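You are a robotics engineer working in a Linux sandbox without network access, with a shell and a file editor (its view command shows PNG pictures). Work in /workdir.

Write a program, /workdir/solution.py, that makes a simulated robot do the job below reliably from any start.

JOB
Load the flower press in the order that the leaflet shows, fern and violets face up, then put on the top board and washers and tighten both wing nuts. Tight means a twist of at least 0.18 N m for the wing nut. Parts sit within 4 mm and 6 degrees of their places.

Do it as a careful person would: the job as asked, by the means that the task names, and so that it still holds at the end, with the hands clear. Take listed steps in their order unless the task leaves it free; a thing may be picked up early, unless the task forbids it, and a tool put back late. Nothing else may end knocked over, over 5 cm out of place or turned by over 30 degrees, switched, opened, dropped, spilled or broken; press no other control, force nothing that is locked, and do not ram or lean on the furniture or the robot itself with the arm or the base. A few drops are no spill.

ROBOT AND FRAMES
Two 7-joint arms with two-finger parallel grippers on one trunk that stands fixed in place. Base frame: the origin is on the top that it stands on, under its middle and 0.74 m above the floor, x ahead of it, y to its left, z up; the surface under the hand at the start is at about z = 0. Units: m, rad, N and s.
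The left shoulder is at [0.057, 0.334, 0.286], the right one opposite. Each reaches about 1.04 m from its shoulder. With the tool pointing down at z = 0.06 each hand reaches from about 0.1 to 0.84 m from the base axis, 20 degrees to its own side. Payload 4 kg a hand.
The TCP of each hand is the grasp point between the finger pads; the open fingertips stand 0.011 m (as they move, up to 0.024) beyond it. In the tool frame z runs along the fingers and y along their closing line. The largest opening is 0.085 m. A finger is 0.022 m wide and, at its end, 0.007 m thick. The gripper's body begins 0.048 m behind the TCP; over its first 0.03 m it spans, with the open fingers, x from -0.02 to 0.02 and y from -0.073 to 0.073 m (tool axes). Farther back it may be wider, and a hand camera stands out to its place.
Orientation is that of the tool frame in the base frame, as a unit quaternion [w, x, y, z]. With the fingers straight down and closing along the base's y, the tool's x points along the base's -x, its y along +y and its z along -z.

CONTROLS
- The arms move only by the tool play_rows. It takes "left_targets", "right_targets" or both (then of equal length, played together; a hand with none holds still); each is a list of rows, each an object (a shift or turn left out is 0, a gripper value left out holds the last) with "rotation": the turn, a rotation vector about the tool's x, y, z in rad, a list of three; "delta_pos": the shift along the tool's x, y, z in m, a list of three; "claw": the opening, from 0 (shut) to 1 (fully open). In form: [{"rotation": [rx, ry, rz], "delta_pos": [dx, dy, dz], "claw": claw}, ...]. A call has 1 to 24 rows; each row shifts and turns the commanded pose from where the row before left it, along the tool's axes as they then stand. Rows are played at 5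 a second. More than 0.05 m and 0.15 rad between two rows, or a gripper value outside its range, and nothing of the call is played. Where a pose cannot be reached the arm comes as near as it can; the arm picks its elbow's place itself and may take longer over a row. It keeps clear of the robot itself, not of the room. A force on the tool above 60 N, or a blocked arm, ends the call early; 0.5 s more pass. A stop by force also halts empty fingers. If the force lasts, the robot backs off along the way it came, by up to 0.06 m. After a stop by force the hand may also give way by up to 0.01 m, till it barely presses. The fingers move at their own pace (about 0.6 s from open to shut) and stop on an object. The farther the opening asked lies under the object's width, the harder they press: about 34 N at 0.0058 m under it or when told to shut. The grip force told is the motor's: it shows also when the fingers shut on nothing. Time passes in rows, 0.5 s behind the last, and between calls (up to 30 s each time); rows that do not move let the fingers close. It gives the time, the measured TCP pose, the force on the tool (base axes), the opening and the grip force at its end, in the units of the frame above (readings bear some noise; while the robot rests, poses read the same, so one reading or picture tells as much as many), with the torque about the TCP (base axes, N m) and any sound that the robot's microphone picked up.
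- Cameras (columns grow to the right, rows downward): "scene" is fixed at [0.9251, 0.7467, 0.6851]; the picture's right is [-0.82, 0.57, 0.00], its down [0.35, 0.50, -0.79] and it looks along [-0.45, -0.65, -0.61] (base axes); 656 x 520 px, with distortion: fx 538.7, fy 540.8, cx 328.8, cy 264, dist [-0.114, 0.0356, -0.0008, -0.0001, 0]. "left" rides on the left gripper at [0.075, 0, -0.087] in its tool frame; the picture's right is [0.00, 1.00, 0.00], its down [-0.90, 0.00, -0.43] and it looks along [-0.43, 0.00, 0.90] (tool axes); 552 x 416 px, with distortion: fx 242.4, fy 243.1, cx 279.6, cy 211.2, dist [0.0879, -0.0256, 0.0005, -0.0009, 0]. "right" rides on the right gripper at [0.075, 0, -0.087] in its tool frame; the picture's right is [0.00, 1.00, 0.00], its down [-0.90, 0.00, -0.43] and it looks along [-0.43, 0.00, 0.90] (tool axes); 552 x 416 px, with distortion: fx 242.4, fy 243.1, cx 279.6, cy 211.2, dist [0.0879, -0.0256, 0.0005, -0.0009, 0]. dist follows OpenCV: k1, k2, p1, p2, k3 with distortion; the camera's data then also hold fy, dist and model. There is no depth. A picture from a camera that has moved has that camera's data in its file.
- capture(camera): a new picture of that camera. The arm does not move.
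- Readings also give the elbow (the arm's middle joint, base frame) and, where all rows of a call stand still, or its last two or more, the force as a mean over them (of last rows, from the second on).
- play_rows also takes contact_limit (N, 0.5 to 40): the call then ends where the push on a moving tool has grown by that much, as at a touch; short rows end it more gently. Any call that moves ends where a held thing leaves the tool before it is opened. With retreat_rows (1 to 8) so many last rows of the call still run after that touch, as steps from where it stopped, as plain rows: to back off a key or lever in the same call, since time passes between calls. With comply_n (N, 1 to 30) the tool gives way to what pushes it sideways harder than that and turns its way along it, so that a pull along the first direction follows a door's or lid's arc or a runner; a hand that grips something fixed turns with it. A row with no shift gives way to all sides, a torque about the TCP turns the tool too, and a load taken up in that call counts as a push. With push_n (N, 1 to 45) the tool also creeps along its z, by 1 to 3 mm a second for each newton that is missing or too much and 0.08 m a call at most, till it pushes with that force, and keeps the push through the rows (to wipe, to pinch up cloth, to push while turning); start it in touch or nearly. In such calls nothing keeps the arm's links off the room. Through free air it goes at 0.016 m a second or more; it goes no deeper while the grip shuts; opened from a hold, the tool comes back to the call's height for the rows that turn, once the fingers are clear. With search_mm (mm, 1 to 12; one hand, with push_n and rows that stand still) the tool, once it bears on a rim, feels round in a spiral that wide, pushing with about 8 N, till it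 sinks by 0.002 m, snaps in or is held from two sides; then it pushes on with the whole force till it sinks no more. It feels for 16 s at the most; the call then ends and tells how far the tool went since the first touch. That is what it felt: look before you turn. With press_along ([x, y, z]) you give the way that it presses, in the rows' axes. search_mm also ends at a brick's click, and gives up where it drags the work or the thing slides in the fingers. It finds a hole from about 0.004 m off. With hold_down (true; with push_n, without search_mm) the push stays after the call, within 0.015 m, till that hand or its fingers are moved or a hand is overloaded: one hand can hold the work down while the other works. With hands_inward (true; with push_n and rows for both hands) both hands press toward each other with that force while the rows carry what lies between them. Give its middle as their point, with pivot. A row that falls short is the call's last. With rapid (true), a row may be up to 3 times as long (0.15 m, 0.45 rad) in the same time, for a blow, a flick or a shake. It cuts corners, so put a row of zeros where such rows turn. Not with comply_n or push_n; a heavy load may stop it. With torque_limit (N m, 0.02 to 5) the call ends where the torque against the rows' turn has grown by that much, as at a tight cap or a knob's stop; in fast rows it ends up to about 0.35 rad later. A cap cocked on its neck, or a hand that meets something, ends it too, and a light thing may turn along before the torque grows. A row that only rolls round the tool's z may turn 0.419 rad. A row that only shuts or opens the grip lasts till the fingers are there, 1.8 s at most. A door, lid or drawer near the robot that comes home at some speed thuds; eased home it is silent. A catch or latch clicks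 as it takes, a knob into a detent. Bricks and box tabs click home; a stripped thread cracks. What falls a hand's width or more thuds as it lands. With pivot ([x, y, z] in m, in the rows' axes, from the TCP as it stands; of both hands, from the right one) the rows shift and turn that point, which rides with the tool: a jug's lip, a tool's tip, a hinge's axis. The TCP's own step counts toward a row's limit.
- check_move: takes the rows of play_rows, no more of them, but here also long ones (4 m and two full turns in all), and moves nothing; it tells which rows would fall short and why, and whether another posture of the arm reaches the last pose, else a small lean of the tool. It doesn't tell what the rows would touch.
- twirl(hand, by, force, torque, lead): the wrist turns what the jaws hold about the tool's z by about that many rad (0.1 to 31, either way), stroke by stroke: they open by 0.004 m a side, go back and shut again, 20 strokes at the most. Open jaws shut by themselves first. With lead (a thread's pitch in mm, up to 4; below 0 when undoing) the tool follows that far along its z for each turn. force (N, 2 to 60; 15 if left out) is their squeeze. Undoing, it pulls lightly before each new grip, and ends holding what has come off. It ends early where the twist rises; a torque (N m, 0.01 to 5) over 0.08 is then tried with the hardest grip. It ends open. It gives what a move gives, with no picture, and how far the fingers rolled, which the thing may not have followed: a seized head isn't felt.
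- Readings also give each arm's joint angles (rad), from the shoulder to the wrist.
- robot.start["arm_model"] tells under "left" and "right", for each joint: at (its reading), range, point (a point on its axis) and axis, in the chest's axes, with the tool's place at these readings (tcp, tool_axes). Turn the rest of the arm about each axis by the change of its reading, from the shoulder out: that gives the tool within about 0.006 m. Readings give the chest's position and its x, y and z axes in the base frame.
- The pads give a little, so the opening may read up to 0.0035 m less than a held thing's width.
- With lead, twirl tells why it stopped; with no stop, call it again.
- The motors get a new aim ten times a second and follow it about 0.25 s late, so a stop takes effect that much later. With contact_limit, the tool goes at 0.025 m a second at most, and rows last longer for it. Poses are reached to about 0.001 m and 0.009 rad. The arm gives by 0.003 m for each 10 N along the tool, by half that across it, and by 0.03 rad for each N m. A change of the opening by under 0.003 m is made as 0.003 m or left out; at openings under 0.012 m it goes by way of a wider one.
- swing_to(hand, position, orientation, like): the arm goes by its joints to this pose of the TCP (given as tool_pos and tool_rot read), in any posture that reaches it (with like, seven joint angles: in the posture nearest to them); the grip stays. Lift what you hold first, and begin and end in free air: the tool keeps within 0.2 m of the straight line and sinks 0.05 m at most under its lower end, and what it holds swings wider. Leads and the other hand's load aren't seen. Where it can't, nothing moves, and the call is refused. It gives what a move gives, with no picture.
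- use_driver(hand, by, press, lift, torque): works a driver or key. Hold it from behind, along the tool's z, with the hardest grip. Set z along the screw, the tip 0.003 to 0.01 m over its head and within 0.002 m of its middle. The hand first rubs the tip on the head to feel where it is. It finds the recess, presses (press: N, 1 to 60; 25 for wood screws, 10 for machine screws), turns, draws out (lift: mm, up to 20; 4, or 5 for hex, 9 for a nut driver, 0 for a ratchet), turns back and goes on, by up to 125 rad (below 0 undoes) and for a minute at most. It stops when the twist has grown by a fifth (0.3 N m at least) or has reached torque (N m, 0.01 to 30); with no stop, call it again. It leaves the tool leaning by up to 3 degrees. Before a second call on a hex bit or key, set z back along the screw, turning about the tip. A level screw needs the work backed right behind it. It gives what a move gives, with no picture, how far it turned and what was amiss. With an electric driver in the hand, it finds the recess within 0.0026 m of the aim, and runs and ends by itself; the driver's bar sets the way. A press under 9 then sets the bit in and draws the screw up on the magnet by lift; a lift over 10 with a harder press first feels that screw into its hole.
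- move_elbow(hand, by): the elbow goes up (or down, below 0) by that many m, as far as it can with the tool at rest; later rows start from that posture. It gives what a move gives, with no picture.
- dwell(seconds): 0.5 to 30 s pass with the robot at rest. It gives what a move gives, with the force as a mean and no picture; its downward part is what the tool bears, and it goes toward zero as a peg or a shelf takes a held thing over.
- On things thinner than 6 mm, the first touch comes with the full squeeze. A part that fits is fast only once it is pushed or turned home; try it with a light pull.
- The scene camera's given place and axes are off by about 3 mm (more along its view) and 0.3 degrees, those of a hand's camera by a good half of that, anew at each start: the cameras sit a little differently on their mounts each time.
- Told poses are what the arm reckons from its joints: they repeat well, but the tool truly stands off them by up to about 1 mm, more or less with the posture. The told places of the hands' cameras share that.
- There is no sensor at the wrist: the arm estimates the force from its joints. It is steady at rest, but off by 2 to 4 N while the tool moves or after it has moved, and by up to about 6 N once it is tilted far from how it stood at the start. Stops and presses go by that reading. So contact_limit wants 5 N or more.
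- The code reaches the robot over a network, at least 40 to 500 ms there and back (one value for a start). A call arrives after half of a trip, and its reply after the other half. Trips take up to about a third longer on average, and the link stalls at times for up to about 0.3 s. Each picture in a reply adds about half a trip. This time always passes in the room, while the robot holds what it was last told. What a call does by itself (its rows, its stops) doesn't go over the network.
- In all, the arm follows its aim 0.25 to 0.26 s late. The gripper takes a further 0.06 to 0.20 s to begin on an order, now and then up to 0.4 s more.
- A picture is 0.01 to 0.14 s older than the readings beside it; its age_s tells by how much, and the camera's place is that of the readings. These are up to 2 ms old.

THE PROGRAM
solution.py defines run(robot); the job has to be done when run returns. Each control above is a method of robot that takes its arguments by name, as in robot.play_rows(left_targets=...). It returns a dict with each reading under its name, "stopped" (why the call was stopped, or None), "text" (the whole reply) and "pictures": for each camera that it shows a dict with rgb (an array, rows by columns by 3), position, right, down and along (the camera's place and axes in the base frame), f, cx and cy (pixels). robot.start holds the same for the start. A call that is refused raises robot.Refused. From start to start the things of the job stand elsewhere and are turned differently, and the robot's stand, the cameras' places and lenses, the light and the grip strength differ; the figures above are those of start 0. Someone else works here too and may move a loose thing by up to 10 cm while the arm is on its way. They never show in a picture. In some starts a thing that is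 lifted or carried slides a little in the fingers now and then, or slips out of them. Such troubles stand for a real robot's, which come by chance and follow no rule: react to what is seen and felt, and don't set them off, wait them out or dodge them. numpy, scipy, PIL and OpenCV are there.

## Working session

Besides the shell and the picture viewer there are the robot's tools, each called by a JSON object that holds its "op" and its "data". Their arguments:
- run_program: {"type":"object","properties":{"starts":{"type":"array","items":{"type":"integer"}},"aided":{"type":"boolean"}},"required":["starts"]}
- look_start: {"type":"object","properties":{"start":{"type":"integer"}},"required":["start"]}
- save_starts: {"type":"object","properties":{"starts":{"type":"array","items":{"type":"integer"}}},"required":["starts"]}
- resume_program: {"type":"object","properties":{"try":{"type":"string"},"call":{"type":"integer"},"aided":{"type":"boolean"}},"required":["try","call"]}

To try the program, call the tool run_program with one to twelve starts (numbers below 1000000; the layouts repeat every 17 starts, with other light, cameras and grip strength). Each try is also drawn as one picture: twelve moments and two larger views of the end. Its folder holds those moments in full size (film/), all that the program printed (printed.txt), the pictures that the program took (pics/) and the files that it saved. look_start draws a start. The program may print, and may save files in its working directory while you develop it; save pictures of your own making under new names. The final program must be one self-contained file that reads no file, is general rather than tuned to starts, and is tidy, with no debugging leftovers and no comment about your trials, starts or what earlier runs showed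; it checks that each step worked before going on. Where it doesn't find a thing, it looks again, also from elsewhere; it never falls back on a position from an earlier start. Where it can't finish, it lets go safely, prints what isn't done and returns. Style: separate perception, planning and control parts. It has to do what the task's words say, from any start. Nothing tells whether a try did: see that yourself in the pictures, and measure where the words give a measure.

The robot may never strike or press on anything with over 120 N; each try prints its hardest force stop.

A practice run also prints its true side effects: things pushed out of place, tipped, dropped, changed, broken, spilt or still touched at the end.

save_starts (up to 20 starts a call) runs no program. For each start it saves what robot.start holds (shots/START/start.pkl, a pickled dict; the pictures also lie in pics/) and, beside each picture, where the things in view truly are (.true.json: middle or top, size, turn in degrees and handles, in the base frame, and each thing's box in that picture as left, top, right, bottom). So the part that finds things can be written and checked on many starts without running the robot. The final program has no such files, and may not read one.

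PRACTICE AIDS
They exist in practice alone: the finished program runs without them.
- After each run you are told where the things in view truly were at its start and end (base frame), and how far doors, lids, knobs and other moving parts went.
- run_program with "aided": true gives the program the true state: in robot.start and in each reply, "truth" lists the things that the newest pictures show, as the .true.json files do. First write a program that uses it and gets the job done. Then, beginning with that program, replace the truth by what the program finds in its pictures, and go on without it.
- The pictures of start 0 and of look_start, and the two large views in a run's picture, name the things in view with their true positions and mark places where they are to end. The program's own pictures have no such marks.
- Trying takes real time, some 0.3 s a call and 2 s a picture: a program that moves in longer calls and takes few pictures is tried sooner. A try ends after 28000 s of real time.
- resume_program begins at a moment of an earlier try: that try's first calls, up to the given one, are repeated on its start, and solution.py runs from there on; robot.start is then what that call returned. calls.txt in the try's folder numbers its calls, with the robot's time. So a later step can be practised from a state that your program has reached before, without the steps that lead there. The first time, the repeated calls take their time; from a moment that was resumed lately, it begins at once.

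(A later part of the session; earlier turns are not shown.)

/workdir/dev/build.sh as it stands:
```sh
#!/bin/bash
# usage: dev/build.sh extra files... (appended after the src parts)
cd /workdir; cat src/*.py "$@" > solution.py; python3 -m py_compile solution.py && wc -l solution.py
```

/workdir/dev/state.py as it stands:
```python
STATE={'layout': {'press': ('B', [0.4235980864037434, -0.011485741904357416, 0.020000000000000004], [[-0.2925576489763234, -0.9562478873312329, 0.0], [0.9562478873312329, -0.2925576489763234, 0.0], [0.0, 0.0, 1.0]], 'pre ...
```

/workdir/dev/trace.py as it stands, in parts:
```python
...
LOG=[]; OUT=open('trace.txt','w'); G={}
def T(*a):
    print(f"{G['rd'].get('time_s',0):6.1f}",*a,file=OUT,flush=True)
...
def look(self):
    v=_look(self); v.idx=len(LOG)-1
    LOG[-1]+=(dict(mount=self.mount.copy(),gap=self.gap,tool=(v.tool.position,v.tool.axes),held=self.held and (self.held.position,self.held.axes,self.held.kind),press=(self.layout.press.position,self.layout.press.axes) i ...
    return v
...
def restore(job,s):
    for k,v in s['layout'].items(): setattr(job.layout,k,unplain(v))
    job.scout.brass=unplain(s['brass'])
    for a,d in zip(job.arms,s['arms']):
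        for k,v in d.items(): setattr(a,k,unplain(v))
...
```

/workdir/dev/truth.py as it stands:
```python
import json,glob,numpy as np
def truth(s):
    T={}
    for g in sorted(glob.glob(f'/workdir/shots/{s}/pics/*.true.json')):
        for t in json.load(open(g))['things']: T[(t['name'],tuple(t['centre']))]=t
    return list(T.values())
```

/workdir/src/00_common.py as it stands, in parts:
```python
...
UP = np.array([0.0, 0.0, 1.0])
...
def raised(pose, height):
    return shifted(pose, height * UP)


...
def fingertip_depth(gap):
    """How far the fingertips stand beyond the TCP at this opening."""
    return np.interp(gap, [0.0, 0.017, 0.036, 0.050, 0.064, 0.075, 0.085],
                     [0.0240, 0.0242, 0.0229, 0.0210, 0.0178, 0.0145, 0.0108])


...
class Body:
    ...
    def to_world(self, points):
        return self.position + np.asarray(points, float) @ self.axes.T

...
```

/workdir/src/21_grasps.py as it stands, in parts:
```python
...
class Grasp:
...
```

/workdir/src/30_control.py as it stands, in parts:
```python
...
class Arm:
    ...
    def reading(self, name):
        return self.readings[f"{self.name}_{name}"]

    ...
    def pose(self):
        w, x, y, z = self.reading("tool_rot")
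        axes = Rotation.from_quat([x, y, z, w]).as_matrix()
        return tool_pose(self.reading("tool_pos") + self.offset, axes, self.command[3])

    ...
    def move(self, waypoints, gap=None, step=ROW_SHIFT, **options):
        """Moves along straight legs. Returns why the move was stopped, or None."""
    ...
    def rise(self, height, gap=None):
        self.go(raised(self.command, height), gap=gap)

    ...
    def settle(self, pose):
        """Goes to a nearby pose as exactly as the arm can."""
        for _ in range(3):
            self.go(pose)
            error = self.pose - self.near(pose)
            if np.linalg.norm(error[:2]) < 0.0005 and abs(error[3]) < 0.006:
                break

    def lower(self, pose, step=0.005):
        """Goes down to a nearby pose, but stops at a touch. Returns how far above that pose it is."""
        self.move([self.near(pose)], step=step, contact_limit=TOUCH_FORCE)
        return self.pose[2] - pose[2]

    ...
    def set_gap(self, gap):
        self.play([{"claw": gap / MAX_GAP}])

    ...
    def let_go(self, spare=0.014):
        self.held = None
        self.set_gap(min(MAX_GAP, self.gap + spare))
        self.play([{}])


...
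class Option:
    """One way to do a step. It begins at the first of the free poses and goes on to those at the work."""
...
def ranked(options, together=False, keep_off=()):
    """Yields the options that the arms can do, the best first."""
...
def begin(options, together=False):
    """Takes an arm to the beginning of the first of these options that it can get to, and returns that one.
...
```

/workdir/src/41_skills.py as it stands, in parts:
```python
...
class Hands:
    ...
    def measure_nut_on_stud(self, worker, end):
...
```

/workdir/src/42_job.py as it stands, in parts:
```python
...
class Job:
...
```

```bash
cd /workdir && cat src/11_brass.py; cat dev/trace.py; cat dev/ed.py; cat dev/env.py
```

```text
# ======================================================================================
# Perception: the brass parts
# ======================================================================================

def ring(radius, height, count=20):
    angles = np.linspace(0, 2 * np.pi, count, endpoint=False)
    return np.column_stack([radius * np.cos(angles), radius * np.sin(angles), np.full(count, height)])


def wing(side):
    return np.array([(side * out, y * WING_THICKNESS / 2, up) for out, up in WING_OUTLINE for y in (-1, 1)])


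# Convex pieces, then both mouths of the bore. A part's own point is the middle of its foot.
BRASS_SHAPES = {"wing nut": [np.vstack([ring(HUB_RADIUS, 0), ring(HUB_RADIUS, HUB_HEIGHT)]), wing(1), wing(-1),
                             ring(NUT_BORE, 0), ring(NUT_BORE, HUB_HEIGHT)],
                "washer": [np.vstack([ring(WASHER_RADIUS, 0, 32), ring(WASHER_RADIUS, WASHER_THICKNESS, 32)]),
                           ring(WASHER_BORE, 0), ring(WASHER_BORE, WASHER_THICKNESS)],
                "stud": [np.vstack([ring(STUD_RADIUS, -0.015), ring(STUD_RADIUS, -0.001), ring(0.0022, 0)]),
                         ring(1e-5, 0), ring(1e-5, 0)]}
BRASS_CORNERS = {kind: np.vstack(shape) for kind, shape in BRASS_SHAPES.items()}
BRASS_MIDDLE = {"wing nut": 0.0085 * UP, "washer": WASHER_THICKNESS / 2 * UP, "stud": -0.007 * UP}


def middle_of(part):
    return part.to_world(BRASS_MIDDLE[part.kind])


def brass_evidence(view, distance):
    """For each pixel, from -1 to 1, whether it shows brass: yellower than what is round it, or glaring."""
    window = int(0.02 * view.focal[0] / distance) * 2 + 1
    around = tone_of(cv2.medianBlur(view.rgb.astype(np.uint8), window).astype(np.float32)) - view.cast
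    tones = view.tones
    yellow = (tones[..., 1] - 0.40 - 0.5 * np.clip(around[..., 1], 0, 0.45)) / 0.2
    yellow = np.minimum(yellow, np.minimum(tones[..., 0] + 0.1, 0.9 - tones[..., 0]) / 0.1)
    glare = np.minimum.reduce([(tones[..., 2] - around[..., 2] - 0.18) / 0.1, (view.rgb[..., 1] - 200) / 20,
                               (0.115 - tones[..., 0]) / 0.04])
    return np.clip(np.maximum(yellow, glare), -1, 1)


def steel_evidence(view, distance):
    """For each pixel, from -1 to 1, whether it shows steel rather than the top board's red wood."""
    window = int(0.012 * view.focal[0] / distance) * 2 + 1
    wood = tone_of(cv2.medianBlur(view.rgb.astype(np.uint8), window).astype(np.float32)) - view.cast
    grey = (0.55 * wood[..., 0] - view.tones[..., 0]) / 0.06
    return np.clip(np.minimum(grey, np.maximum(0.0, (view.tones[..., 2] - wood[..., 2] + 0.3) / 0.5)), -1, 1)


def find_brass(view, leaflet, height=0.012):
    """Places at that height where the view shows a brass thing of about a washer's or a nut's size."""
    distance = (view.eye[2] - height) / max(-view.camera.axes[2, 2], 0.5)
    brass = cv2.morphologyEx((brass_evidence(view, distance) > 0).astype(np.uint8), cv2.MORPH_CLOSE, np.ones((3, 3)))
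    count, labels, stats, centres = cv2.connectedComponentsWithStats(brass)
    plain = view.share("table", "rack", *LAYER_SIZE)
    spots = []
    for label in range(1, count):
        ray = view.ray(centres[label])
        if ray[2] > -0.2 or stats[label, cv2.CC_STAT_AREA] < 10:
            continue
        point = view.eye + ray * (height - view.eye[2]) / ray[2]
        size = view.pixel_size(point)
        area = stats[label, cv2.CC_STAT_AREA] * size ** 2
        length = 2 * cv2.minEnclosingCircle(np.argwhere(labels == label).astype(np.float32))[1] * size
        around = point + np.vstack([ring(0.028, 0), ring(0.04, 0)])
        if (30e-6 < area < 750e-6 and length < 0.055 and in_plain_sight(view, leaflet, point[None])[0]
                and (WORK_AREA[0] < point[:2]).all() and (point[:2] < WORK_AREA[1]).all()):
            kind = "washer" if length < 0.024 else "wing nut"
            score = pixel_values(plain, view.project(around)).mean() * min(1.0, area / 120e-6)
            spots.append(Body(point - BRASS_MIDDLE[kind], np.eye(3), kind, score))
    return spots


class Patch:
    """The enlarged evidence for brass round one point of a view, to compare silhouettes with."""
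    ZOOM = 2

    def __init__(self, view, point, metal=brass_evidence):
        self.view = view
        self.scale = view.pixel_size(point) / self.ZOOM
        half = int(0.030 / self.scale)
        self.corner = view.project(point) - half / self.ZOOM
        pixels = self.corner + np.stack(np.meshgrid(*[np.arange(2 * half) / self.ZOOM] * 2), axis=-1)
        evidence = metal(view, view.camera.to_local(point)[2])
        self.seen = view.inside(pixels) & (pixel_values(view.hidden, pixels) == 0)
        self.evidence = (pixel_values(evidence, pixels) * self.seen).astype(np.float32)
        labels, count = ndimage.label(ndimage.binary_closing(self.evidence > 0, iterations=3))
        nearness = np.exp(-0.5 * ((pixels - view.project(point)) ** 2).sum(axis=-1) * (self.ZOOM * self.scale / 0.008) ** 2)
        self.blob = labels == (1 + np.argmax(ndimage.sum(nearness, labels, range(1, count + 1))) if count else -1)
        self.ray = view.ray(pixels[self.blob].mean(axis=0) if count else view.project(point))

    def silhouette(self, part):
        corners = (self.view.project(part.to_world(BRASS_CORNERS[part.kind])) - self.corner) * self.ZOOM
        *pieces, mouth, far_mouth = np.split(corners.astype(np.float32),
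                                             np.cumsum([len(piece) for piece in BRASS_SHAPES[part.kind]])[:-1])
        mask = np.zeros(self.evidence.shape, np.uint8)
        for piece in pieces:
            cv2.fillConvexPoly(mask, np.int32(16 * cv2.convexHull(piece) + 0.5), 1, shift=4)
        area, opening = cv2.intersectConvexConvex(mouth, far_mouth)
        if area > 4:
            cv2.fillConvexPoly(mask, np.int32(16 * opening + 0.5), 0, shift=4)
        return mask

    def support(self, part):
        """The evidence within the part's silhouette, in square millimetres."""
        return float(np.vdot(self.evidence, self.silhouette(part))) * (1000 * self.scale) ** 2

    def evidence_at(self, points):
        return pixel_values(self.evidence, (self.view.project(points) - self.corner) * self.ZOOM)

    def overlap(self, part):
        mask = (self.silhouette(part) > 0) & self.seen
        return (mask & (self.evidence > 0)).sum() / max((mask | self.blob & self.seen).sum(), 1)


def refine_brass(patches, guess, spread, tries=400):
    """Fits a brass part's silhouettes; spread is how far guess may be off. The score is their overlap."""
    free, middle = spread > 0, BRASS_MIDDLE[guess.kind]

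    def posed(values):
        change = np.eye(6)[free].T @ values
        return guess.moved(middle + change[:3], change[3:]).moved(-middle, np.zeros(3))

    def score(values):
        part = posed(values)
        return sum(patch.support(part) for patch in patches) - 0.7 * ((values / spread[free]) ** 2).sum()

    values = np.zeros(free.sum())
    for size in (1.0, -0.4):
        steps = size * np.minimum(spread, np.repeat([0.0015, 0.15], 3))[free]
        values, _ = climb(score, values, steps, tries // 2)
    part = posed(values)
    part.score = np.mean([patch.overlap(part) for patch in patches])
    return part


def follow_brass(view, guess):
    """A held brass part in one view, which tells nothing of its distance; a turn counts only if it is plain."""
    patch = Patch(view, middle_of(guess))
    slid, turned = (refine_brass([patch], guess, np.repeat([0.003, spread], 3)) for spread in (0.0, 0.25))
    part = turned if patch.support(turned) > patch.support(slid) + 25 else slid
    ray = unit(middle_of(guess) - view.eye)
    part.position = part.position - ray * (ray @ (middle_of(part) - middle_of(guess)))
    return part


def fit_brass(views, point):
    """Tells whether a washer or a wing nut lies near this point, and how, from two or more views."""
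    patches = [Patch(view, point) for view in views]
    across = [np.eye(3) - np.outer(patch.ray, patch.ray) for patch in patches]
    level = 0.002 * np.outer(UP, UP)
    middle = np.linalg.solve(sum(across) + level, sum(a @ view.eye for a, view in zip(across, views)) + level @ point)

    def placed(kind, axes):
        return Body(middle - axes @ BRASS_MIDDLE[kind], axes, kind)

    def support(part):
        return sum(patch.support(part) for patch in patches)

    washer = refine_brass(patches, placed("washer", np.eye(3)), np.array([0.005, 0.005, 0.005, 0.05, 0.05, 0]))
    if washer.score > 0.8:
        return washer
    stances = [Rotation.from_euler("ZXZ", [azimuth, tilt, roll], degrees=True).as_matrix()
               for tilt in (0, 30, 60, 75, 90, 110, 130, 155, 180)
               for azimuth in np.arange(0, 360, 18 / max(np.sin(np.radians(tilt)), 0.05))
               for roll in ((-40, -20, 0, 20, 40) if 50 < tilt < 140 else range(0, 180, 15))]
    guesses = []
    for guess in sorted((placed("wing nut", axes) for axes in stances), key=support, reverse=True)[:60]:
        if len(guesses) < 5 and all(guess.axes[:, 2] @ other.axes[:, 2] < np.cos(0.45) for other in guesses):
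            guesses.append(guess)
    loose = np.repeat([0.005, 0.5], 3)
    nut = max((refine_brass(patches, guess, loose, 240) for guess in guesses), key=support)
    if nut.tilt < 0.3:
        nut, loose = placed("wing nut", turn_z(nut.yaw)), loose * [1, 1, 1, 0, 0, 1]
    return max(washer, refine_brass(patches, nut, loose), key=lambda part: part.score)


# ---- dev tracing ----
import pickle, time, traceback, functools
np.set_printoptions(precision=1, suppress=True, linewidth=220)
LOG=[]; OUT=open('trace.txt','w'); G={}
def T(*a):
    print(f"{G['rd'].get('time_s',0):6.1f}",*a,file=OUT,flush=True)
def fmt(x):
    if isinstance(x,Body): return f"<{x.kind} {x.position*1000} y{np.degrees(x.yaw):.1f} t{np.degrees(x.tilt):.1f} r{np.degrees(np.arcsin(np.clip(x.axes[2,0],-1,1))):.0f} s{x.score:.2f}>"
    if isinstance(x,Arm): return x.name
    if isinstance(x,View): return f"V{getattr(x,'idx','')}"
    if isinstance(x,Option): return f"Opt({x.arm.name} {fmt(x.free[0])} c{x.cost:.0f})"
    if isinstance(x,Grasp): return f"Grasp({fmt(x.pose)} feel={x.feel} c{x.cost:.0f})"
    if isinstance(x,np.ndarray) and x.shape==(6,): return f"{x[:3]*1000}{np.degrees(x[3:])}"
    if isinstance(x,(float,np.floating)): return f"{x:.4f}"
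    if isinstance(x,(tuple,list)): return '('+','.join(fmt(i) for i in x)+')'
    if callable(x) or hasattr(x,'__next__'): return '..'
    return str(x)
def traced(owner,name,extra=None,args=True):
    f=globals()[name] if owner is None else getattr(owner,name)
    @functools.wraps(f)
    def g(*a,**k):
        A=' '.join(fmt(x) for x in a if not isinstance(x,(Hands,Scout,Job))) if args else ''
        try: r=f(*a,**k)
        except Trouble as e:
            T('!!',name,A,type(e).__name__,e); raise
        T(name,A,'->',fmt(r),extra(*a) if extra else ''); return r
    if owner is None: globals()[name]=g
    else: setattr(owner,name,g)
class Spy:
    def __init__(s,r): s.r=r; s.start=r.start; s.Refused=getattr(r,'Refused',Exception)
    def __getattr__(s,n):
        def f(**k):
            r=getattr(s.r,n)(**k)
            if n=='capture':
                LOG.append((k['camera'],r,{a:b for a,b in G['rd'].items() if a not in('pictures','truth','text','arm_model')}))
            elif n=='check_move':
                if 'every row' not in r['text']: T('   check:',r['text'][:200].replace('\n',' '))
            elif n!='play_rows' or 'search_mm' in k: T('   ',n,r.get('stopped'),r['text'][:r['text'].find('time_s')][:500].replace('\n',' '))
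            elif r.get('stopped') and 'as much as was asked' not in r['stopped']: T('    stop',r['stopped'][:150])
            G['calls']=G.get('calls',0)+1
            if 'microphone' in r['text'] or 'sound' in r['text'] or 'heard' in r['text']: T('    SOUND',[l for l in r['text'].split('\n') if 'sound' in l or 'heard' in l])
            return r
        return f
_look=Arm.look
def look(self):
    v=_look(self); v.idx=len(LOG)-1
    LOG[-1]+=(dict(mount=self.mount.copy(),gap=self.gap,tool=(v.tool.position,v.tool.axes),held=self.held and (self.held.position,self.held.axes,self.held.kind),press=(self.layout.press.position,self.layout.press.axes) if self.layout.press else None,stack=list(self.layout.stack)),)
    return v
Arm.look=look
def TRACE():
    traced(None,'begin',lambda *a:'',False)
    traced(Arm,'settle',lambda s,p:'err '+fmt(s.pose-s.near(p)))
    traced(Arm,'lower',lambda s,p,*a:'err '+fmt(s.pose-s.near(p))+' F'+str(s.reading('wrist_force')))
    traced(Arm,'shut',lambda s,w:f"gap {s.gap} F {s.reading('finger_force')} {fmt(s.pose)}"); traced(Arm,'sweep'); traced(Arm,'turn_tight',lambda s:fmt(s.pose));  traced(Arm,'take_over'); traced(Arm,'hold',lambda s,*a:fmt(s.held)); traced(Arm,'feel_round',lambda s:fmt(s.pose)+' F'+str(s.reading('wrist_force')))
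    traced(Arm,'close_on',lambda s,g:f"gap {s.gap} F {s.reading('finger_force')} J {np.array(s.reading('joint angles'))}")
    traced(Scout,'survey',lambda s:fmt([s.layout.leaflet,s.layout.press,*s.layout.racks])+str(len(s.layout.layers)))
    traced(Scout,'calibrate',lambda s,a:str(a.mount*1000))
    traced(Scout,'measure_press',lambda s,v:fmt(s.layout.press))
    traced(Scout,'search_press'); traced(Scout,'note_stacked'); traced(Scout,'pinpoint_stud',lambda s,*a:fmt(s.layout.press)); traced(Scout,'note_brass')
    for n in ('measure_nut_on_stud','measure_layer','measure_brass','seen_on_stud','put_aside','set_down','hand_over'): traced(Hands,n)
    traced(Hands,'watch_held',lambda s,a:fmt(a.held)+f" p{np.degrees(upright_pitch(a.held)):.1f}")
    traced(Hands,'lift',lambda s,a,*_:fmt(a.held),False)
    for n in ('load_layer','put_on_stud','tighten'): traced(Job,n,lambda *a:'======')
def plain(x):
    if isinstance(x,Body): return ('B',x.position.tolist(),x.axes.tolist(),x.kind,float(x.score))
    if isinstance(x,np.ndarray): return ('A',x.tolist())
    if isinstance(x,list): return [plain(i) for i in x]
    return x
def unplain(x):
    if isinstance(x,tuple): return Body(np.array(x[1]),np.array(x[2]),x[3],x[4]) if x[0]=='B' else np.array(x[1])
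    if isinstance(x,list): return [unplain(i) for i in x]
    return x
def state(job):
    return dict(layout={k:plain(v) for k,v in vars(job.layout).items()},brass=plain(job.scout.brass),
                arms=[{k:plain(getattr(a,k)) for k in ('offset','command','mount','held','parked')} for a in job.arms])
def restore(job,s):
    for k,v in s['layout'].items(): setattr(job.layout,k,unplain(v))
    job.scout.brass=unplain(s['brass'])
    for a,d in zip(job.arms,s['arms']):
        for k,v in d.items(): setattr(a,k,unplain(v))
STATES={}
_persist=Job.persist
def persist(self,step,*a):
    STATES[G.get('calls',0)]=state(self); T('@call',G.get('calls',0),step.__name__,*a); return _persist(self,step,*a)
Job.persist=persist
_init=Job.__init__
def init(self,robot):
    _init(self,robot); G['rd']=self.arms[0].readings; G['job']=self
Job.__init__=init
_run=run
def run(robot):
    G['rd']={}; TRACE(); t0=time.process_time()
    try: (G.get('main') or _run)(Spy(robot))
    except Exception: traceback.print_exc(file=OUT); print(traceback.format_exc()[-200:])
    finally:
        print('robot time',G['rd'].get('time_s'),'cpu',round(time.process_time()-t0),'pics',len(LOG)); OUT.flush()
        pickle.dump(LOG,open('log.pkl','wb')); pickle.dump(STATES,open('states.pkl','wb'))
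def sub(path,old,new,count=1):
    s=open(path).read(); assert s.count(old)>=1,(path,old[:60]); open(path,'w').write(s.replace(old,new,count))
def between(path,a,b,new):
    s=open(path).read(); i=s.index(a); j=s.index(b,i+1) if b else len(s); open(path,'w').write(s[:i]+new+s[j:])
C,P,B,PL,GR,CT,SC,SK,JB=('/workdir/src/'+n+'.py' for n in '00_common 10_perception 11_brass 20_planning 21_grasps 30_control 40_scout 41_skills 42_job'.split())
TR='/workdir/dev/trace.py'
import glob,sys,pickle,time
sys.path.insert(0,'/workdir/dev')
exec(''.join(open(f).read() for f in sorted(glob.glob('/workdir/src/*.py'))))
from sheet import tile
from truth import truth
np.set_printoptions(precision=2,suppress=True,linewidth=200)
def hand_view(pic,gap=0.085):
    v=View(pic); v.gap=gap
    m=Body(CAMERA_OFFSET,np.column_stack([[0,1,0],unit(np.array([-0.9017,0,-0.4324])),unit(np.array([-0.4324,0,0.9017]))]))
    ax=v.camera.axes@m.axes.T; v.tool=Body(v.camera.position-ax@CAMERA_OFFSET,ax); return v
def draw_box(im,view,b,col=(0,255,0),k=1):
    pts,_=box_outline(b.kind,b.to_local(view.eye))
    for p in view.project(b.to_world(pts)): cv2.circle(im,tuple(((p+0.5)*k-0.5).round().astype(int).tolist()),1,col,-1)
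_L={}
def load(run):
    if run not in _L: _L[run]=pickle.load(open(f'/workdir/runs/{run}/log.pkl','rb'))
    return _L[run]
def lv(run,i):
    e=load(run)[i]; cam=e[0]; v=View(e[1]['pictures'][cam])
    if cam=='scene': v.info={}; v.truth=e[1].get('truth'); return v
    d=e[3]; v.tool=Body(*d['tool']); v.camera=v.camera.moved(d['mount'][:3],d['mount'][3:])
    v=v.behind(*(v.tool.to_world(p) for p in finger_parts(d['gap']))); v.info=d; v.rd=e[2]; v.truth=e[1].get('truth'); v.cam=cam
    v.held=Body(*d['held']) if d['held'] else None
    v.press=Body(*d['press'],'press base') if d['press'] else None
    return v
def up(v,k=2): return cv2.resize(np.clip(v.rgb,0,255).astype(np.uint8),None,fx=k,fy=k,interpolation=cv2.INTER_CUBIC)
def save(im,name='dev/a.png'): cv2.imwrite('/workdir/'+name,im[...,::-1])
def F(x): return f"<{x.kind} {np.round(x.position*1000,1)} y{np.degrees(x.yaw):.1f} t{np.degrees(x.tilt):.1f} s{x.score:.2f}>" if x is not None else 'None'
def tr(v,name): return [t for t in (v.truth or []) if t['name']==name]
def show_edges(v,body,reach=0.006,k=2):
    im=up(v,k); im[cv2.resize(v.hidden,im.shape[1::-1],interpolation=cv2.INTER_NEAREST)>0,2]=200
    e=find_edges(v,body,reach); draw_box(im,v,body,k=k)
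    if e:
        for p,w in zip(e.pixels,e.weights): cv2.circle(im,tuple(((p+0.5)*k-0.5).round().astype(int).tolist()),2,(255,int(255*(1-w)),0),-1)
    return im
def crop(v,parts,centre=None,half=0.03,n=300):
    c=v.project(centre if centre is not None else middle_of(parts[0])); s=v.pixel_size(centre if centre is not None else middle_of(parts[0])); z=n/(2*half/s)
    pix=c+ (np.stack(np.meshgrid(*[np.arange(n)]*2),-1)-n/2)/z
    im=cv2.remap(np.clip(v.rgb,0,255).astype(np.uint8),pix[...,0].astype(np.float32),pix[...,1].astype(np.float32),cv2.INTER_CUBIC)
    im=np.clip(255*(im/255.)**0.7,0,255).astype(np.uint8)
    for part,col in zip(parts,[(0,255,0),(0,255,255),(255,0,255)]):
        for piece in BRASS_SHAPES[part.kind]:
            q=((v.project(part.to_world(piece))-c)*z+n/2).astype(np.float32)
            cv2.polylines(im,[np.int32(cv2.convexHull(q)*16)],True,col,1,cv2.LINE_AA,4)
    return im
def layout_of(s,stack=True):
    T=truth(s); L=Layout()
    t=[t for t in T if 'base' in t['name']][0]; L.press=Body.level(*t['centre'][:2],0.02,np.radians(t['yaw']),'press base')
    st=pickle.load(open(f'/workdir/shots/{s}/start.pkl','rb')); v=View(st['pictures']['scene']); L.leaflet=find_leaflet(v)
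    for t in T:
        if 'rack' in t['name']:
            r=Body.level(*t['centre'][:2],RACK_SIZE[2],np.radians(t['yaw']),'rack')
            if sum(r.to_local(q['centre'])[0] for q in T if q['name'] in LAYER_SIZE and np.linalg.norm(r.position-q['centre'])<0.17)<0: r.axes=r.axes@turn_z(np.pi)
            L.racks.append(r)
    if stack: L.stack=['vent card','fern blotter','cover blotter','vent card','violet blotter','cover blotter','vent card','top board']
    return L
```

```bash
cd /workdir && grep -c SOUND runs/026_start8/trace.txt; ls runs/026_start8; grep -n -i twirl runs/026_start8/calls.txt | cut -c1-200; sed -n 1,3p runs/026_start8/calls.txt | cut -c1-200; cat dev/mkstate.py; cat dev/state.py | cut -c1-300
```

```text
0
calls.txt
film
film.png
log.pkl
pics
printed.txt
solution.py
states.pkl
trace.txt
425:425 581.1 s twirl
442:442 662.6 s twirl
457:457 709.8 s twirl
693:693 1038.2 s twirl
711:711 1121.2 s twirl
727:727 1171.3 s twirl
1 0.8 s play_rows
2 2.0 s play_rows
3 2.1 s check_move
import pickle,sys
S=pickle.load(open(f'/workdir/runs/{sys.argv[1]}/states.pkl','rb'))
open('/workdir/dev/state.py','w').write('\nSTATE='+repr(S[int(sys.argv[2])]).replace('np.float64','float').replace('np.True_','True').replace('np.False_','False')+'\n')

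STATE={'layout': {'press': ('B', [0.4235980864037434, -0.011485741904357416, 0.020000000000000004], [[-0.2925576489763234, -0.9562478873312329, 0.0], [0.9562478873312329, -0.2925576489763234, 0.0], [0.0, 0.0, 1.0]], 'press base', 1.0), 'leaflet': ('B', [0.3296010927975661, 0.1720878250148759, 0.0], 
```

```bash
cd /workdir && cat > dev/exp2.py <<'EOF'

def tq(w,n=3):
    z=[]
    for _ in range(n):
        r=w.robot.r.dwell(seconds=0.5); w.readings.update(r); z.append((w.reading('wrist_torque')[2],w.reading('finger_force'),w.gap*1000))
    return np.round(np.mean(z,0),2).tolist(),np.round(np.std(z,0),2).tolist()
def tru(w):
    w.look(); return [t['yaw'] for t in LOG[-1][1].get('truth',[]) if t['name'] in('wing nut','press base')]
def main_resume(robot):
    job=Job(robot); restore(job,STATE); hands=job.hands
    for a in job.arms: a.command=a.pose; a.parked=False
    worker=job.arms[1]; end=0
    worker.set_gap(0.054); worker.rise(0.04)
    for opening in (0.017,0.021):
        nut=hands.measure_nut_on_stud(worker,end)
        at=nut.to_world((0.004+fingertip_depth(0.014))*UP)
        grasps=[Grasp(np.array([*at,nut.yaw+t,0,0]),0.014,0.028) for t in (0,np.pi)]
        g=begin(ranked([Option(worker,[raised(g.pose,0.04),raised(g.pose,0.04)+[0,0,0,1.6,0,0]],[g.pose],gap=g.opening,detail=g) for g in grasps],together=True),together=True).detail
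        worker.settle(raised(g.pose,0.022)); worker.lower(g.pose); worker.set_gap(opening); T('set',opening,tq(worker),tru(worker))
        worker.move([worker.command+[0,0,0,1.6,0,0]]); T('undone',round(np.degrees(worker.pose[3]),1),tq(worker),tru(worker))
        worker.move([worker.command-[0,0,0,0.9,0,0]]); T('back',round(np.degrees(worker.pose[3]),1),tq(worker),tru(worker))
        for k in range(22):
            worker.move([worker.command-[0,0,0,0.1,0,0]]); T('step',k,round(np.degrees(worker.pose[3]),1),worker.reading('finger_force'),tq(worker),tru(worker))
            if worker.reading('finger_force')>17 or worker.gap>opening+0.003: break
        worker.let_go(); T('open',tq(worker))
        worker.rise(0.05)
G['main']=main_resume
EOF
dev/build.sh dev/trace.py dev/state.py dev/exp2.py
```

```text
2362 solution.py
```

{"op": "resume_program", "data": {"try": "026_start8", "call": 457, "aided": true}}

```text
start 8: the program ran to its end; ended at 985 s after 284 calls; force stops 0; side effects: flower vent0 is still touched; flower top is still touched; picture: runs/027_start8/film.png
truly, at the start (base frame, m): press base middle [0.426, -0.018, 0.032], turned 110.0 degrees; vent card middle [0.374, -0.245, 0.016], turned 45.0 degrees; fern blotter middle [0.604, 0.223, 0.015], turned 40.0 degrees; cover blotter middle [0.258, -0.129, 0.015], turned 45.0 degrees; vent card middle [0.2, -0.071, 0.016], turned 45.0 degrees; violet blotter middle [0.316, -0.187, 0.015], turned 45.0 degrees; cover blotter middle [0.71, 0.097, 0.015], turned 40.0 degrees; vent card middle [0.657, 0.16, 0.016], turned 40.0 degrees; top board middle [0.552, 0.286, 0.02], turned 40.0 degrees; washer middle [0.164, -0.225, 0.015], turned 45.0 degrees; washer middle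 [0.707, 0.308, 0.015], turned 40.0 degrees; wing nut middle [0.215, -0.327, 0.007], turned -93.0 degrees; wing nut middle [0.759, 0.247, 0.016], turned 130.0 degrees; flower press leaflet middle [0.274, 0.24, 0.133], turned 45.0 degrees; left sheet rack middle [0.269, -0.177, 0.009], turned 45.0 degrees; right sheet rack middle [0.651, 0.208, 0.009], turned 40.0 degrees
truly, at the end (base frame, m): press base middle [0.423, -0.013, 0.032], turned 106.0 degrees; vent card middle [0.423, -0.012, 0.035], turned 106.0 degrees; fern blotter middle [0.424, -0.013, 0.024], turned -74.0 degrees; cover blotter middle [0.424, -0.013, 0.026], turned 106.0 degrees; vent card middle [0.423, -0.013, 0.022], turned -73.0 degrees; violet blotter middle [0.423, -0.012, 0.031], turned 106.0 degrees; cover blotter middle [0.423, -0.012, 0.033], turned 106.0 degrees; vent card middle [0.422, -0.012, 0.028], turned 107.0 degrees; top board middle [0.422, -0.012, 0.043], turned -73.0 degrees; washer middle [0.442, -0.082, 0.049], turned 84.0 degrees; washer middle [0.402, 0.056, 0.05], turned -96.0 degrees; wing nut middle [0.443, -0.082, 0.06], turned 122.0 degrees; wing nut middle [0.402, 0.056, 0.066], turned -165.0 degrees; flower press leaflet middle [0.274, 0.24, 0.133], turned 45.0 degrees; left sheet rack middle [0.269, -0.177, 0.009], turned 45.0 degrees; right sheet rack middle [0.651, 0.208, 0.009], turned 40.0 degrees
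robot time 984.5 cpu 4 pics 54
```

```bash
cd /workdir && grep -E 'set|undone|back|step|open|SOUND|stop' runs/027_start8/trace.txt | cut -c1-160
```

```text
 718.9 settle right [443.8 -82.1 104.2][-135.4    0.     0. ] -> None err [0.5 0.6 0.1][-0.1 -0.3 -0. ]
 724.9 set 0.017 ([0.03, 0.03, 17.3], [0.0, 0.05, 0.0]) [107.0, -135.0, -164.0]
 731.9 undone -43.9 ([-0.08, 0.03, 17.5], [0.0, 0.05, 0.0]) [107.0, -64.0, -164.0]
 737.5 back -95.6 ([0.07, 0.3, 17.5], [0.0, 0.28, 0.0]) [107.0, -64.0, -164.0]
 741.8 step 0 -101.0 1.2 ([-0.0, 0.63, 18.1], [0.0, 0.39, 0.0]) [107.0, -68.0, -164.0]
 746.2 step 1 -107.0 0.9 ([0.05, 1.1, 18.1], [0.0, 0.29, 0.0]) [107.0, -74.0, -164.0]
 750.6 step 2 -112.6 0.6 ([-0.04, 1.2, 18.1], [0.01, 0.08, 0.0]) [107.0, -80.0, -164.0]
 755.0 step 3 -118.3 0.9 ([-0.03, 1.1, 18.1], [0.0, 0.36, 0.0]) [107.0, -85.0, -164.0]
 759.8 step 4 -123.9 0.1 ([0.02, 0.07, 17.3], [0.01, 0.05, 0.0]) [107.0, -101.0, -164.0]
 764.2 step 5 -129.9 0.2 ([-0.04, 0.0, 17.3], [0.0, 0.0, 0.0]) [107.0, -101.0, -164.0]
 769.2 step 6 -135.5 0.1 ([-0.1, 0.0, 18.4], [0.0, 0.0, 0.0]) [107.0, -110.0, -164.0]
 773.5 step 7 -141.0 0.1 ([-0.08, 0.07, 18.4], [0.0, 0.05, 0.0]) [107.0, -110.0, -164.0]
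 778.4 step 8 -146.9 0.1 ([-0.05, 0.07, 16.7], [0.0, 0.05, 0.0]) [107.0, -118.0, -164.0]
 783.4 step 9 -152.7 0.0 ([-0.0, 0.1, 17.3], [0.0, 0.08, 0.0]) [107.0, -124.0, -164.0]
 788.4 step 10 -158.3 0.4 ([-0.03, 0.07, 16.7], [0.01, 0.05, 0.0]) [107.0, -128.0, -164.0]
 793.2 step 11 -163.7 12.8 ([-0.04, 0.6, 17.5], [0.0, 0.0, 0.0]) [107.0, -132.0, -164.0]
 798.1 step 12 -169.1 13.7 ([-0.06, 0.7, 17.3], [0.0, 0.14, 0.0]) [107.0, -139.0, -164.0]
 803.0 step 13 -175.0 19.7 ([0.01, 0.1, 16.7], [0.0, 0.08, 0.0]) [107.0, -146.0, -164.0]
 807.9 step 14 -180.5 20.6 ([-0.01, 1.27, 17.3], [0.0, 0.25, 0.0]) [106.0, -150.0, -164.0]
 812.9 step 15 -186.8 0.1 ([-0.01, 0.07, 15.9], [0.01, 0.05, 0.0]) [106.0, -160.0, -164.0]
 817.2 step 16 -192.7 3.0 ([0.12, 2.83, 17.5], [0.0, 0.34, 0.0]) [106.0, -160.0, -164.0]
 822.1 step 17 -198.3 0.0 ([-0.08, 0.07, 18.9], [0.0, 0.05, 0.0]) [106.0, -170.0, -164.0]
 827.0 step 18 -203.8 10.4 ([0.01, 0.03, 16.7], [0.0, 0.05, 0.0]) [106.0, -177.0, -164.0]
 831.3 step 19 -209.9 2.6 ([0.02, 2.5, 18.1], [0.0, 0.33, 0.0]) [106.0, -177.0, -164.0]
 836.2 step 20 -215.3 10.9 ([0.03, 0.8, 16.7], [0.01, 0.24, 0.0]) [106.0, 175.0, -164.0]
 841.2 step 21 -221.5 0.1 ([0.01, 0.2, 17.3], [0.0, 0.22, 0.0]) [106.0, 170.0, -164.0]
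 846.5 open ([0.02, 0.1, 31.3], [0.0, 0.08, 0.0])
 854.1 settle right [442.5 -82.2  99. ][169.8   0.    0. ] -> None err [ 0.2 -0.2  0.2][-0.1 -0.1 -0.1]
 860.1 set 0.021 ([-0.07, 0.07, 21.3], [0.0, 0.05, 0.0]) [106.0, 170.0, -164.0]
 867.2 undone -98.6 ([0.02, 0.03, 21.9], [0.0, 0.05, 0.0]) [107.0, -130.0, -164.0]
 872.7 back -150.2 ([-0.04, 0.07, 21.9], [0.0, 0.05, 0.0]) [107.0, -130.0, -164.0]
 877.1 step 0 -155.8 0.0 ([0.02, 0.1, 21.9], [0.0, 0.0, 0.0]) [107.0, -130.0, -164.0]
 881.6 step 1 -161.4 0.1 ([-0.03, 0.03, 21.9], [0.0, 0.05, 0.0]) [107.0, -130.0, -164.0]
 885.9 step 2 -167.3 0.2 ([-0.03, 0.0, 21.9], [0.0, 0.0, 0.0]) [107.0, -130.0, -164.0]
 890.8 step 3 -173.1 0.1 ([0.01, 0.07, 21.9], [0.0, 0.05, 0.0]) [106.0, -141.0, -165.0]
 895.2 step 4 -178.9 0.0 ([0.1, 0.17, 21.9], [0.0, 0.17, 0.0]) [106.0, -141.0, -165.0]
 900.3 step 5 -184.7 0.1 ([-0.0, 0.07, 21.3], [0.0, 0.05, 0.0]) [106.0, -149.0, -164.0]
 905.6 step 6 -190.3 0.0 ([-0.09, 0.1, 20.8], [0.0, 0.0, 0.0]) [106.0, -157.0, -164.0]
 910.0 step 7 -196.1 1.0 ([0.07, 1.67, 21.7], [0.0, 0.21, 0.14]) [106.0, -157.0, -164.0]
 914.8 step 8 -201.4 0.0 ([0.04, 0.13, 20.0], [0.0, 0.09, 0.0]) [106.0, -167.0, -165.0]
 919.2 step 9 -207.2 4.1 ([0.1, 3.33, 21.9], [0.0, 0.25, 0.0]) [106.0, -167.0, -165.0]
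 924.1 step 10 -212.8 0.1 ([-0.05, 0.03, 20.5], [0.0, 0.05, 0.0]) [106.0, -178.0, -165.0]
 929.1 step 11 -218.7 0.0 ([0.03, 0.0, 20.8], [0.0, 0.0, 0.0]) [106.0, 177.0, -165.0]
 933.5 step 12 -224.5 3.1 ([-0.01, 0.1, 20.8], [0.0, 0.0, 0.0]) [106.0, 171.0, -165.0]
 938.6 step 13 -230.1 0.4 ([-0.12, 0.03, 21.3], [0.0, 0.05, 0.0]) [106.0, 163.0, -164.0]
 943.0 step 14 -236.1 0.1 ([-0.01, 0.57, 21.6], [0.0, 0.17, 0.0]) [106.0, 163.0, -164.0]
 948.6 step 15 -242.0 0.5 ([-0.02, 0.63, 21.3], [0.0, 0.19, 0.0]) [106.0, 156.0, -165.0]
 953.4 step 16 -246.9 12.2 ([0.06, 1.27, 21.6], [0.0, 0.05, 0.0]) [106.0, 152.0, -165.0]
 958.4 step 17 -252.4 13.3 ([0.01, 1.43, 21.6], [0.0, 0.24, 0.0]) [106.0, 146.0, -165.0]
 963.3 step 18 -258.2 12.8 ([0.21, 5.03, 21.03], [0.21, 5.92, 0.38]) [106.0, 140.0, -164.0]
 968.1 step 19 -264.1 13.5 ([-0.02, 1.17, 21.6], [0.0, 0.21, 0.0]) [106.0, 135.0, -165.0]
 973.0 step 20 -270.3 1.2 ([-0.02, 1.43, 21.6], [0.0, 0.34, 0.0]) [106.0, 129.0, -165.0]
 978.1 step 21 -275.7 0.1 ([0.03, 0.4, 20.8], [0.0, 0.08, 0.0]) [106.0, 122.0, -165.0]
 983.5 open ([0.01, 0.03, 34.8], [0.0, 0.05, 0.0])
```

```bash
cd /workdir && ls -ld --time-style=full-iso runs/02[0-7]* | awk '{print $6,$7,$9}'; ls -l --time-style=full-iso runs/027_start8 runs/026_start8 solution.py dev/exp2.py src/*.py | awk '{print $6,$7,$9}'; uptime
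```

```text
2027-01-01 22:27:43.549215374 runs/020_start0
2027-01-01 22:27:28.469214738 runs/020_start3
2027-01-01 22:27:36.605215081 runs/020_start4
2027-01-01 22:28:39.045217715 runs/020_start9
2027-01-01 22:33:50.969230871 runs/021_start3
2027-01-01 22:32:43.681228033 runs/021_start4
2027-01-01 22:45:44.045260948 runs/022_start0
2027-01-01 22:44:24.585257596 runs/022_start3
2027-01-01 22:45:30.641260382 runs/022_start4
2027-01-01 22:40:44.049248294 runs/022_start8
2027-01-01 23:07:31.277316085 runs/023_start0
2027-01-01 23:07:23.973315776 runs/023_start3
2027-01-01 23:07:15.009315398 runs/023_start8
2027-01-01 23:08:35.277318784 runs/023_start9
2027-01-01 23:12:32.489328789 runs/024_start8
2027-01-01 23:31:31.357376825 runs/025_start3
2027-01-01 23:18:19.433343423 runs/025_start5
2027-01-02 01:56:29.077743680 runs/025_start8
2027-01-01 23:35:03.213385760 runs/025_start9
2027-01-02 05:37:01.738301812 runs/026_start8
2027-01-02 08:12:30.194695270 runs/027_start8
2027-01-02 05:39:32.936064771 dev/exp2.py
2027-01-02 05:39:32.938308189 solution.py
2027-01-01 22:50:56.830261738 src/00_common.py
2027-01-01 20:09:42.842361908 src/10_perception.py
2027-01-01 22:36:42.576645629 src/11_brass.py
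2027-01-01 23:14:53.129530489 src/20_planning.py
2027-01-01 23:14:53.129930469 src/21_grasps.py
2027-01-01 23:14:53.130251379 src/30_control.py
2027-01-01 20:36:41.493818407 src/40_scout.py
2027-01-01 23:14:53.130113599 src/41_skills.py
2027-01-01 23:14:53.130404560 src/42_job.py
  
  
  
1970-01-01 00:00:00.000000000 calls.txt
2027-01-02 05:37:01.698301810 film
1970-01-01 00:00:00.000000000 film.png
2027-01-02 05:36:25.402300279 log.pkl
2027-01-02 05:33:51.189877725 pics
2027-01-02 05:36:25.382300278 printed.txt
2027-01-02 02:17:48.313797636 solution.py
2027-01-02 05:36:25.406298760 states.pkl
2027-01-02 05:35:17.782297427 trace.txt
  
  
  
1970-01-01 00:00:00.000000000 calls.txt
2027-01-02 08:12:30.082695266 film
1970-01-01 00:00:00.000000000 film.png
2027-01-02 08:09:46.334688359 log.pkl
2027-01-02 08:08:31.379154409 pics
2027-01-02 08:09:46.306688358 printed.txt
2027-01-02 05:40:08.814309702 solution.py
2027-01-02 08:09:46.335631032 states.pkl
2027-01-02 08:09:34.007589805 trace.txt
 08:57:16 up 16:13,  0 users,  load average: 0.00, 0.00, 0.00
```

```bash
cd /workdir; for r in 025_start8 026_start8 027_start8; do echo == $r; ls -l --time-style=full-iso runs/$r/pics | grep png | awk '{print substr($7,1,8),$9}' | awk 'NR%6==0' | tr '\n' ';' | cut -c1-1500; echo; done; cat runs/025_start8/printed.txt; grep -E '@call|twirl' runs/025_start8/trace.txt | cut -c1-150
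```

```text
== 025_start8
00:00:00 016_left.png;00:00:00 060_right.png;00:00:00 106_left.png;00:00:00 147_left.png;00:00:00 185_left.png;00:00:00 224_left.png;00:00:00 258_left.png;00:00:00 283_left.png;00:00:00 307_left.png;00:00:00 334_left.png;00:00:00 371_left.png;00:00:00 402_right.png;00:00:00 429_left.png;00:00:00 456_right.png;00:00:00 503_left.png;00:00:00 560_right.png;00:00:00 622_left.png;00:00:00 677_left.png;00:00:00 692_left.png;

== 026_start8
00:00:00 476_right.png;00:00:00 510_right.png;00:00:00 612_right.png;00:00:00 673_right.png;00:00:00 738_left.png;00:00:00 775_left.png;00:00:00 869_left.png;00:00:00 930_left.png;

== 027_start8
00:00:00 538_right.png;00:00:00 569_right.png;00:00:00 600_right.png;00:00:00 630_right.png;00:00:00 666_right.png;00:00:00 697_right.png;00:00:00 728_right.png;00:00:00 758_right.png;00:00:00 789_right.png;

Trouble: the wing nut is not on its stud.
Done: the press is loaded and both wing nuts are tight.
robot time 1274.8 cpu 26 pics 111
   0.0 @call 0 prepare
  41.2 @call 21 load_layer vent card
  74.7 @call 50 load_layer fern blotter
 110.0 @call 76 load_layer cover blotter
 137.1 @call 100 load_layer vent card
 163.9 @call 124 load_layer violet blotter
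 190.4 @call 146 load_layer cover blotter
 215.8 @call 168 load_layer vent card
 244.7 @call 194 load_layer top board
 280.7 @call 225 put_on_stud washer set()
 307.9 @call 253 put_on_stud washer {1}
 335.3 @call 280 put_on_stud wing nut set()
 448.2 @call 364 put_on_stud wing nut {0}
 488.4 @call 400 tighten 0
 512.2     twirl None 
 577.9     twirl None 
 637.5     twirl the grip shut on nothing 
 694.5     twirl the twist at the wrist rose to the torque asked for 
 721.2 @call 437 tighten 1
 752.7     twirl None 
 815.9     twirl None 
 875.8     twirl the grip shut on nothing 
 932.8     twirl the twist at the wrist rose to the torque asked for 
 956.9 @call 478 tighten 0
 988.9     twirl the grip shut on nothing 
1010.3     twirl the twist at the wrist rose to the torque asked for 
1157.7     twirl the grip shut on nothing 
1176.6 twirl 0.27 rolled 1.518 2 the grip shut on nothing [400.9  56.5  77.9][433.2  -0.2   0.1] 0]] | fingers rolled: 1.518 | strokes: 2 | stopped: t
1176.6     twirl the twist at the wrist rose to the torque asked for 
1198.2 twirl 0.35 rolled 1.676 2 the twist at the wrist rose to the torque asked for [400.8  56.   77.6][383.7  -0.   -0.1] 0]] | fingers rolled: 1.67
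1198.2     twirl the twist at the wrist rose to the torque asked for 
1227.0 twirl 0.5 rolled 0.75 3 the twist at the wrist rose to the torque asked for [402.2  57.   77.8][504.7   0.1   1.5] 0]] | fingers rolled: 0.75 |
1227.0     twirl the twist at the wrist rose to the torque asked for 
1240.0 twirl 0.7 rolled 0.471 2 the twist at the wrist rose to the torque asked for [405.6  58.9  77.3][477.2  -0.4   1.5] 0]] | fingers rolled: 0.471
1240.0     twirl the grip shut on nothing 
1257.2 twirl 1.0 rolled 1.222 2 the grip shut on nothing [415.8  64.6  75.4][403.1  -1.5  -0.1] 0]] | fingers rolled: 1.222 | strokes: 2 | stopped: th
1257.2     twirl the jaws are shut, and hold nothing 
1259.5 twirl 1.4 rolled 0.0 0 the jaws are shut, and hold nothing [416.   64.4  75.4][403.1  -1.5  -0.1] 0]] | fingers rolled: 0.0 | strokes: 0 | stop
```

```bash
cd /workdir && python3 - <<'EOF'
import glob,os,time,re
for d in sorted(glob.glob('runs/*')):
    try:
        a=os.path.getmtime(d+'/solution.py'); b=os.path.getmtime(d+'/printed.txt')
        calls=open(d+'/calls.txt').read().strip().split('\n')
        tw=sum('twirl' in c for c in calls)
        print(d[5:],time.strftime('%H:%M',time.gmtime(a)),f'{(b-a)/60:6.1f} min',len(calls),calls[-1].split()[1],'twirls',tw, 'ratio %.1f'%((b-a)/float(calls[-1].split()[1])))
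    except Exception as e: print(d,e)
EOF
```

```text
runs/002_start1 [Errno 2] No such file or directory: 'runs/002_start1/solution.py'
003_start0 17:25    0.8 min 35 48.7 twirls 0 ratio 1.0
005_start0 17:38    1.9 min 83 93.5 twirls 0 ratio 1.2
006_start0 17:40    5.1 min 182 206.0 twirls 0 ratio 1.5
007_start0 17:51    4.5 min 214 242.3 twirls 5 ratio 1.1
008_start0 17:57    3.9 min 56 214.7 twirls 3 ratio 1.1
009_start0 18:26   13.3 min 154 234.1 twirls 0 ratio 3.4
010_start13 18:47    1.7 min 55 97.9 twirls 0 ratio 1.0
010_start15 18:48    1.3 min 57 75.6 twirls 0 ratio 1.1
010_start2 18:47    1.3 min 49 71.3 twirls 0 ratio 1.1
010_start5 18:47    1.7 min 56 99.4 twirls 0 ratio 1.0
010_start8 18:48    1.5 min 56 84.9 twirls 0 ratio 1.1
010_start9 18:47    1.5 min 58 84.6 twirls 0 ratio 1.1
011_start0 19:29    8.0 min 280 302.7 twirls 0 ratio 1.6
011_start3 19:29    8.7 min 309 345.4 twirls 0 ratio 1.5
011_start5 19:29    7.3 min 209 285.9 twirls 0 ratio 1.5
011_start8 19:29    3.0 min 82 126.0 twirls 0 ratio 1.4
012_start0 19:45    2.3 min 79 105.7 twirls 0 ratio 1.3
012_start3 19:45    2.6 min 87 127.4 twirls 0 ratio 1.2
012_start5 19:45    1.3 min 35 74.9 twirls 0 ratio 1.1
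012_start8 19:45    2.5 min 86 122.1 twirls 0 ratio 1.2
013_start0 19:49   14.5 min 480 502.2 twirls 0 ratio 1.7
013_start3 19:49   16.8 min 444 531.2 twirls 0 ratio 1.9
013_start5 19:49    8.5 min 257 368.2 twirls 0 ratio 1.4
013_start8 19:49    9.9 min 327 366.8 twirls 0 ratio 1.6
014_start0 20:10    4.5 min 170 222.8 twirls 0 ratio 1.2
014_start3 20:10    8.9 min 325 419.0 twirls 0 ratio 1.3
014_start5 20:10   16.5 min 500 638.6 twirls 0 ratio 1.5
014_start8 20:10   11.3 min 447 489.0 twirls 0 ratio 1.4
015_start2 20:39    2.8 min 114 160.5 twirls 0 ratio 1.0
015_start3 20:39    1.4 min 51 84.3 twirls 0 ratio 1.0
015_start8 20:39    2.8 min 126 164.2 twirls 0 ratio 1.0
015_start9 20:39    2.4 min 93 129.6 twirls 0 ratio 1.1
016_start0 20:44    1.8 min 80 101.5 twirls 0 ratio 1.1
016_start10 20:44    2.3 min 97 138.6 twirls 0 ratio 1.0
016_start2 20:44    2.7 min 130 160.5 twirls 0 ratio 1.0
016_start3 20:44    3.5 min 147 192.1 twirls 0 ratio 1.1
017_start5 20:54    8.0 min 260 384.1 twirls 0 ratio 1.2
018_start5 21:03   58.5 min 434 814.4 twirls 3 ratio 4.3
019_start5 22:09   15.4 min 397 598.6 twirls 3 ratio 1.5
020_start0 22:25    1.6 min 59 80.6 twirls 0 ratio 1.2
020_start3 22:25    1.6 min 51 83.4 twirls 0 ratio 1.1
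020_start4 22:25    1.6 min 55 83.0 twirls 0 ratio 1.2
020_start9 22:25    2.5 min 87 142.9 twirls 0 ratio 1.1
021_start3 22:30    2.6 min 124 146.4 twirls 0 ratio 1.1
021_start4 22:30    1.5 min 62 80.1 twirls 0 ratio 1.1
022_start0 22:38    7.0 min 321 343.6 twirls 0 ratio 1.2
022_start3 22:38    5.8 min 240 299.3 twirls 0 ratio 1.2
022_start4 22:38    6.8 min 287 332.8 twirls 0 ratio 1.2
022_start8 22:38    2.2 min 113 117.8 twirls 0 ratio 1.1
023_start0 23:05    2.2 min 68 104.1 twirls 0 ratio 1.2
023_start3 23:05    2.1 min 62 104.8 twirls 0 ratio 1.2
023_start8 23:05    1.7 min 65 102.0 twirls 0 ratio 1.0
023_start9 23:05    3.1 min 114 165.8 twirls 0 ratio 1.1
024_start8 23:10    1.3 min 68 101.8 twirls 0 ratio 0.8
025_start3 23:15   15.8 min 550 782.9 twirls 0 ratio 1.2
025_start5 23:15    3.0 min 99 182.4 twirls 0 ratio 1.0
025_start8 23:15  160.6 min 644 1274.8 twirls 16 ratio 7.6
025_start9 23:15   19.4 min 536 721.6 twirls 0 ratio 1.6
026_start8 02:17  198.6 min 939 1407.2 twirls 6 ratio 8.5
027_start8 05:40  149.6 min 741 984.5 twirls 3 ratio 9.1
```

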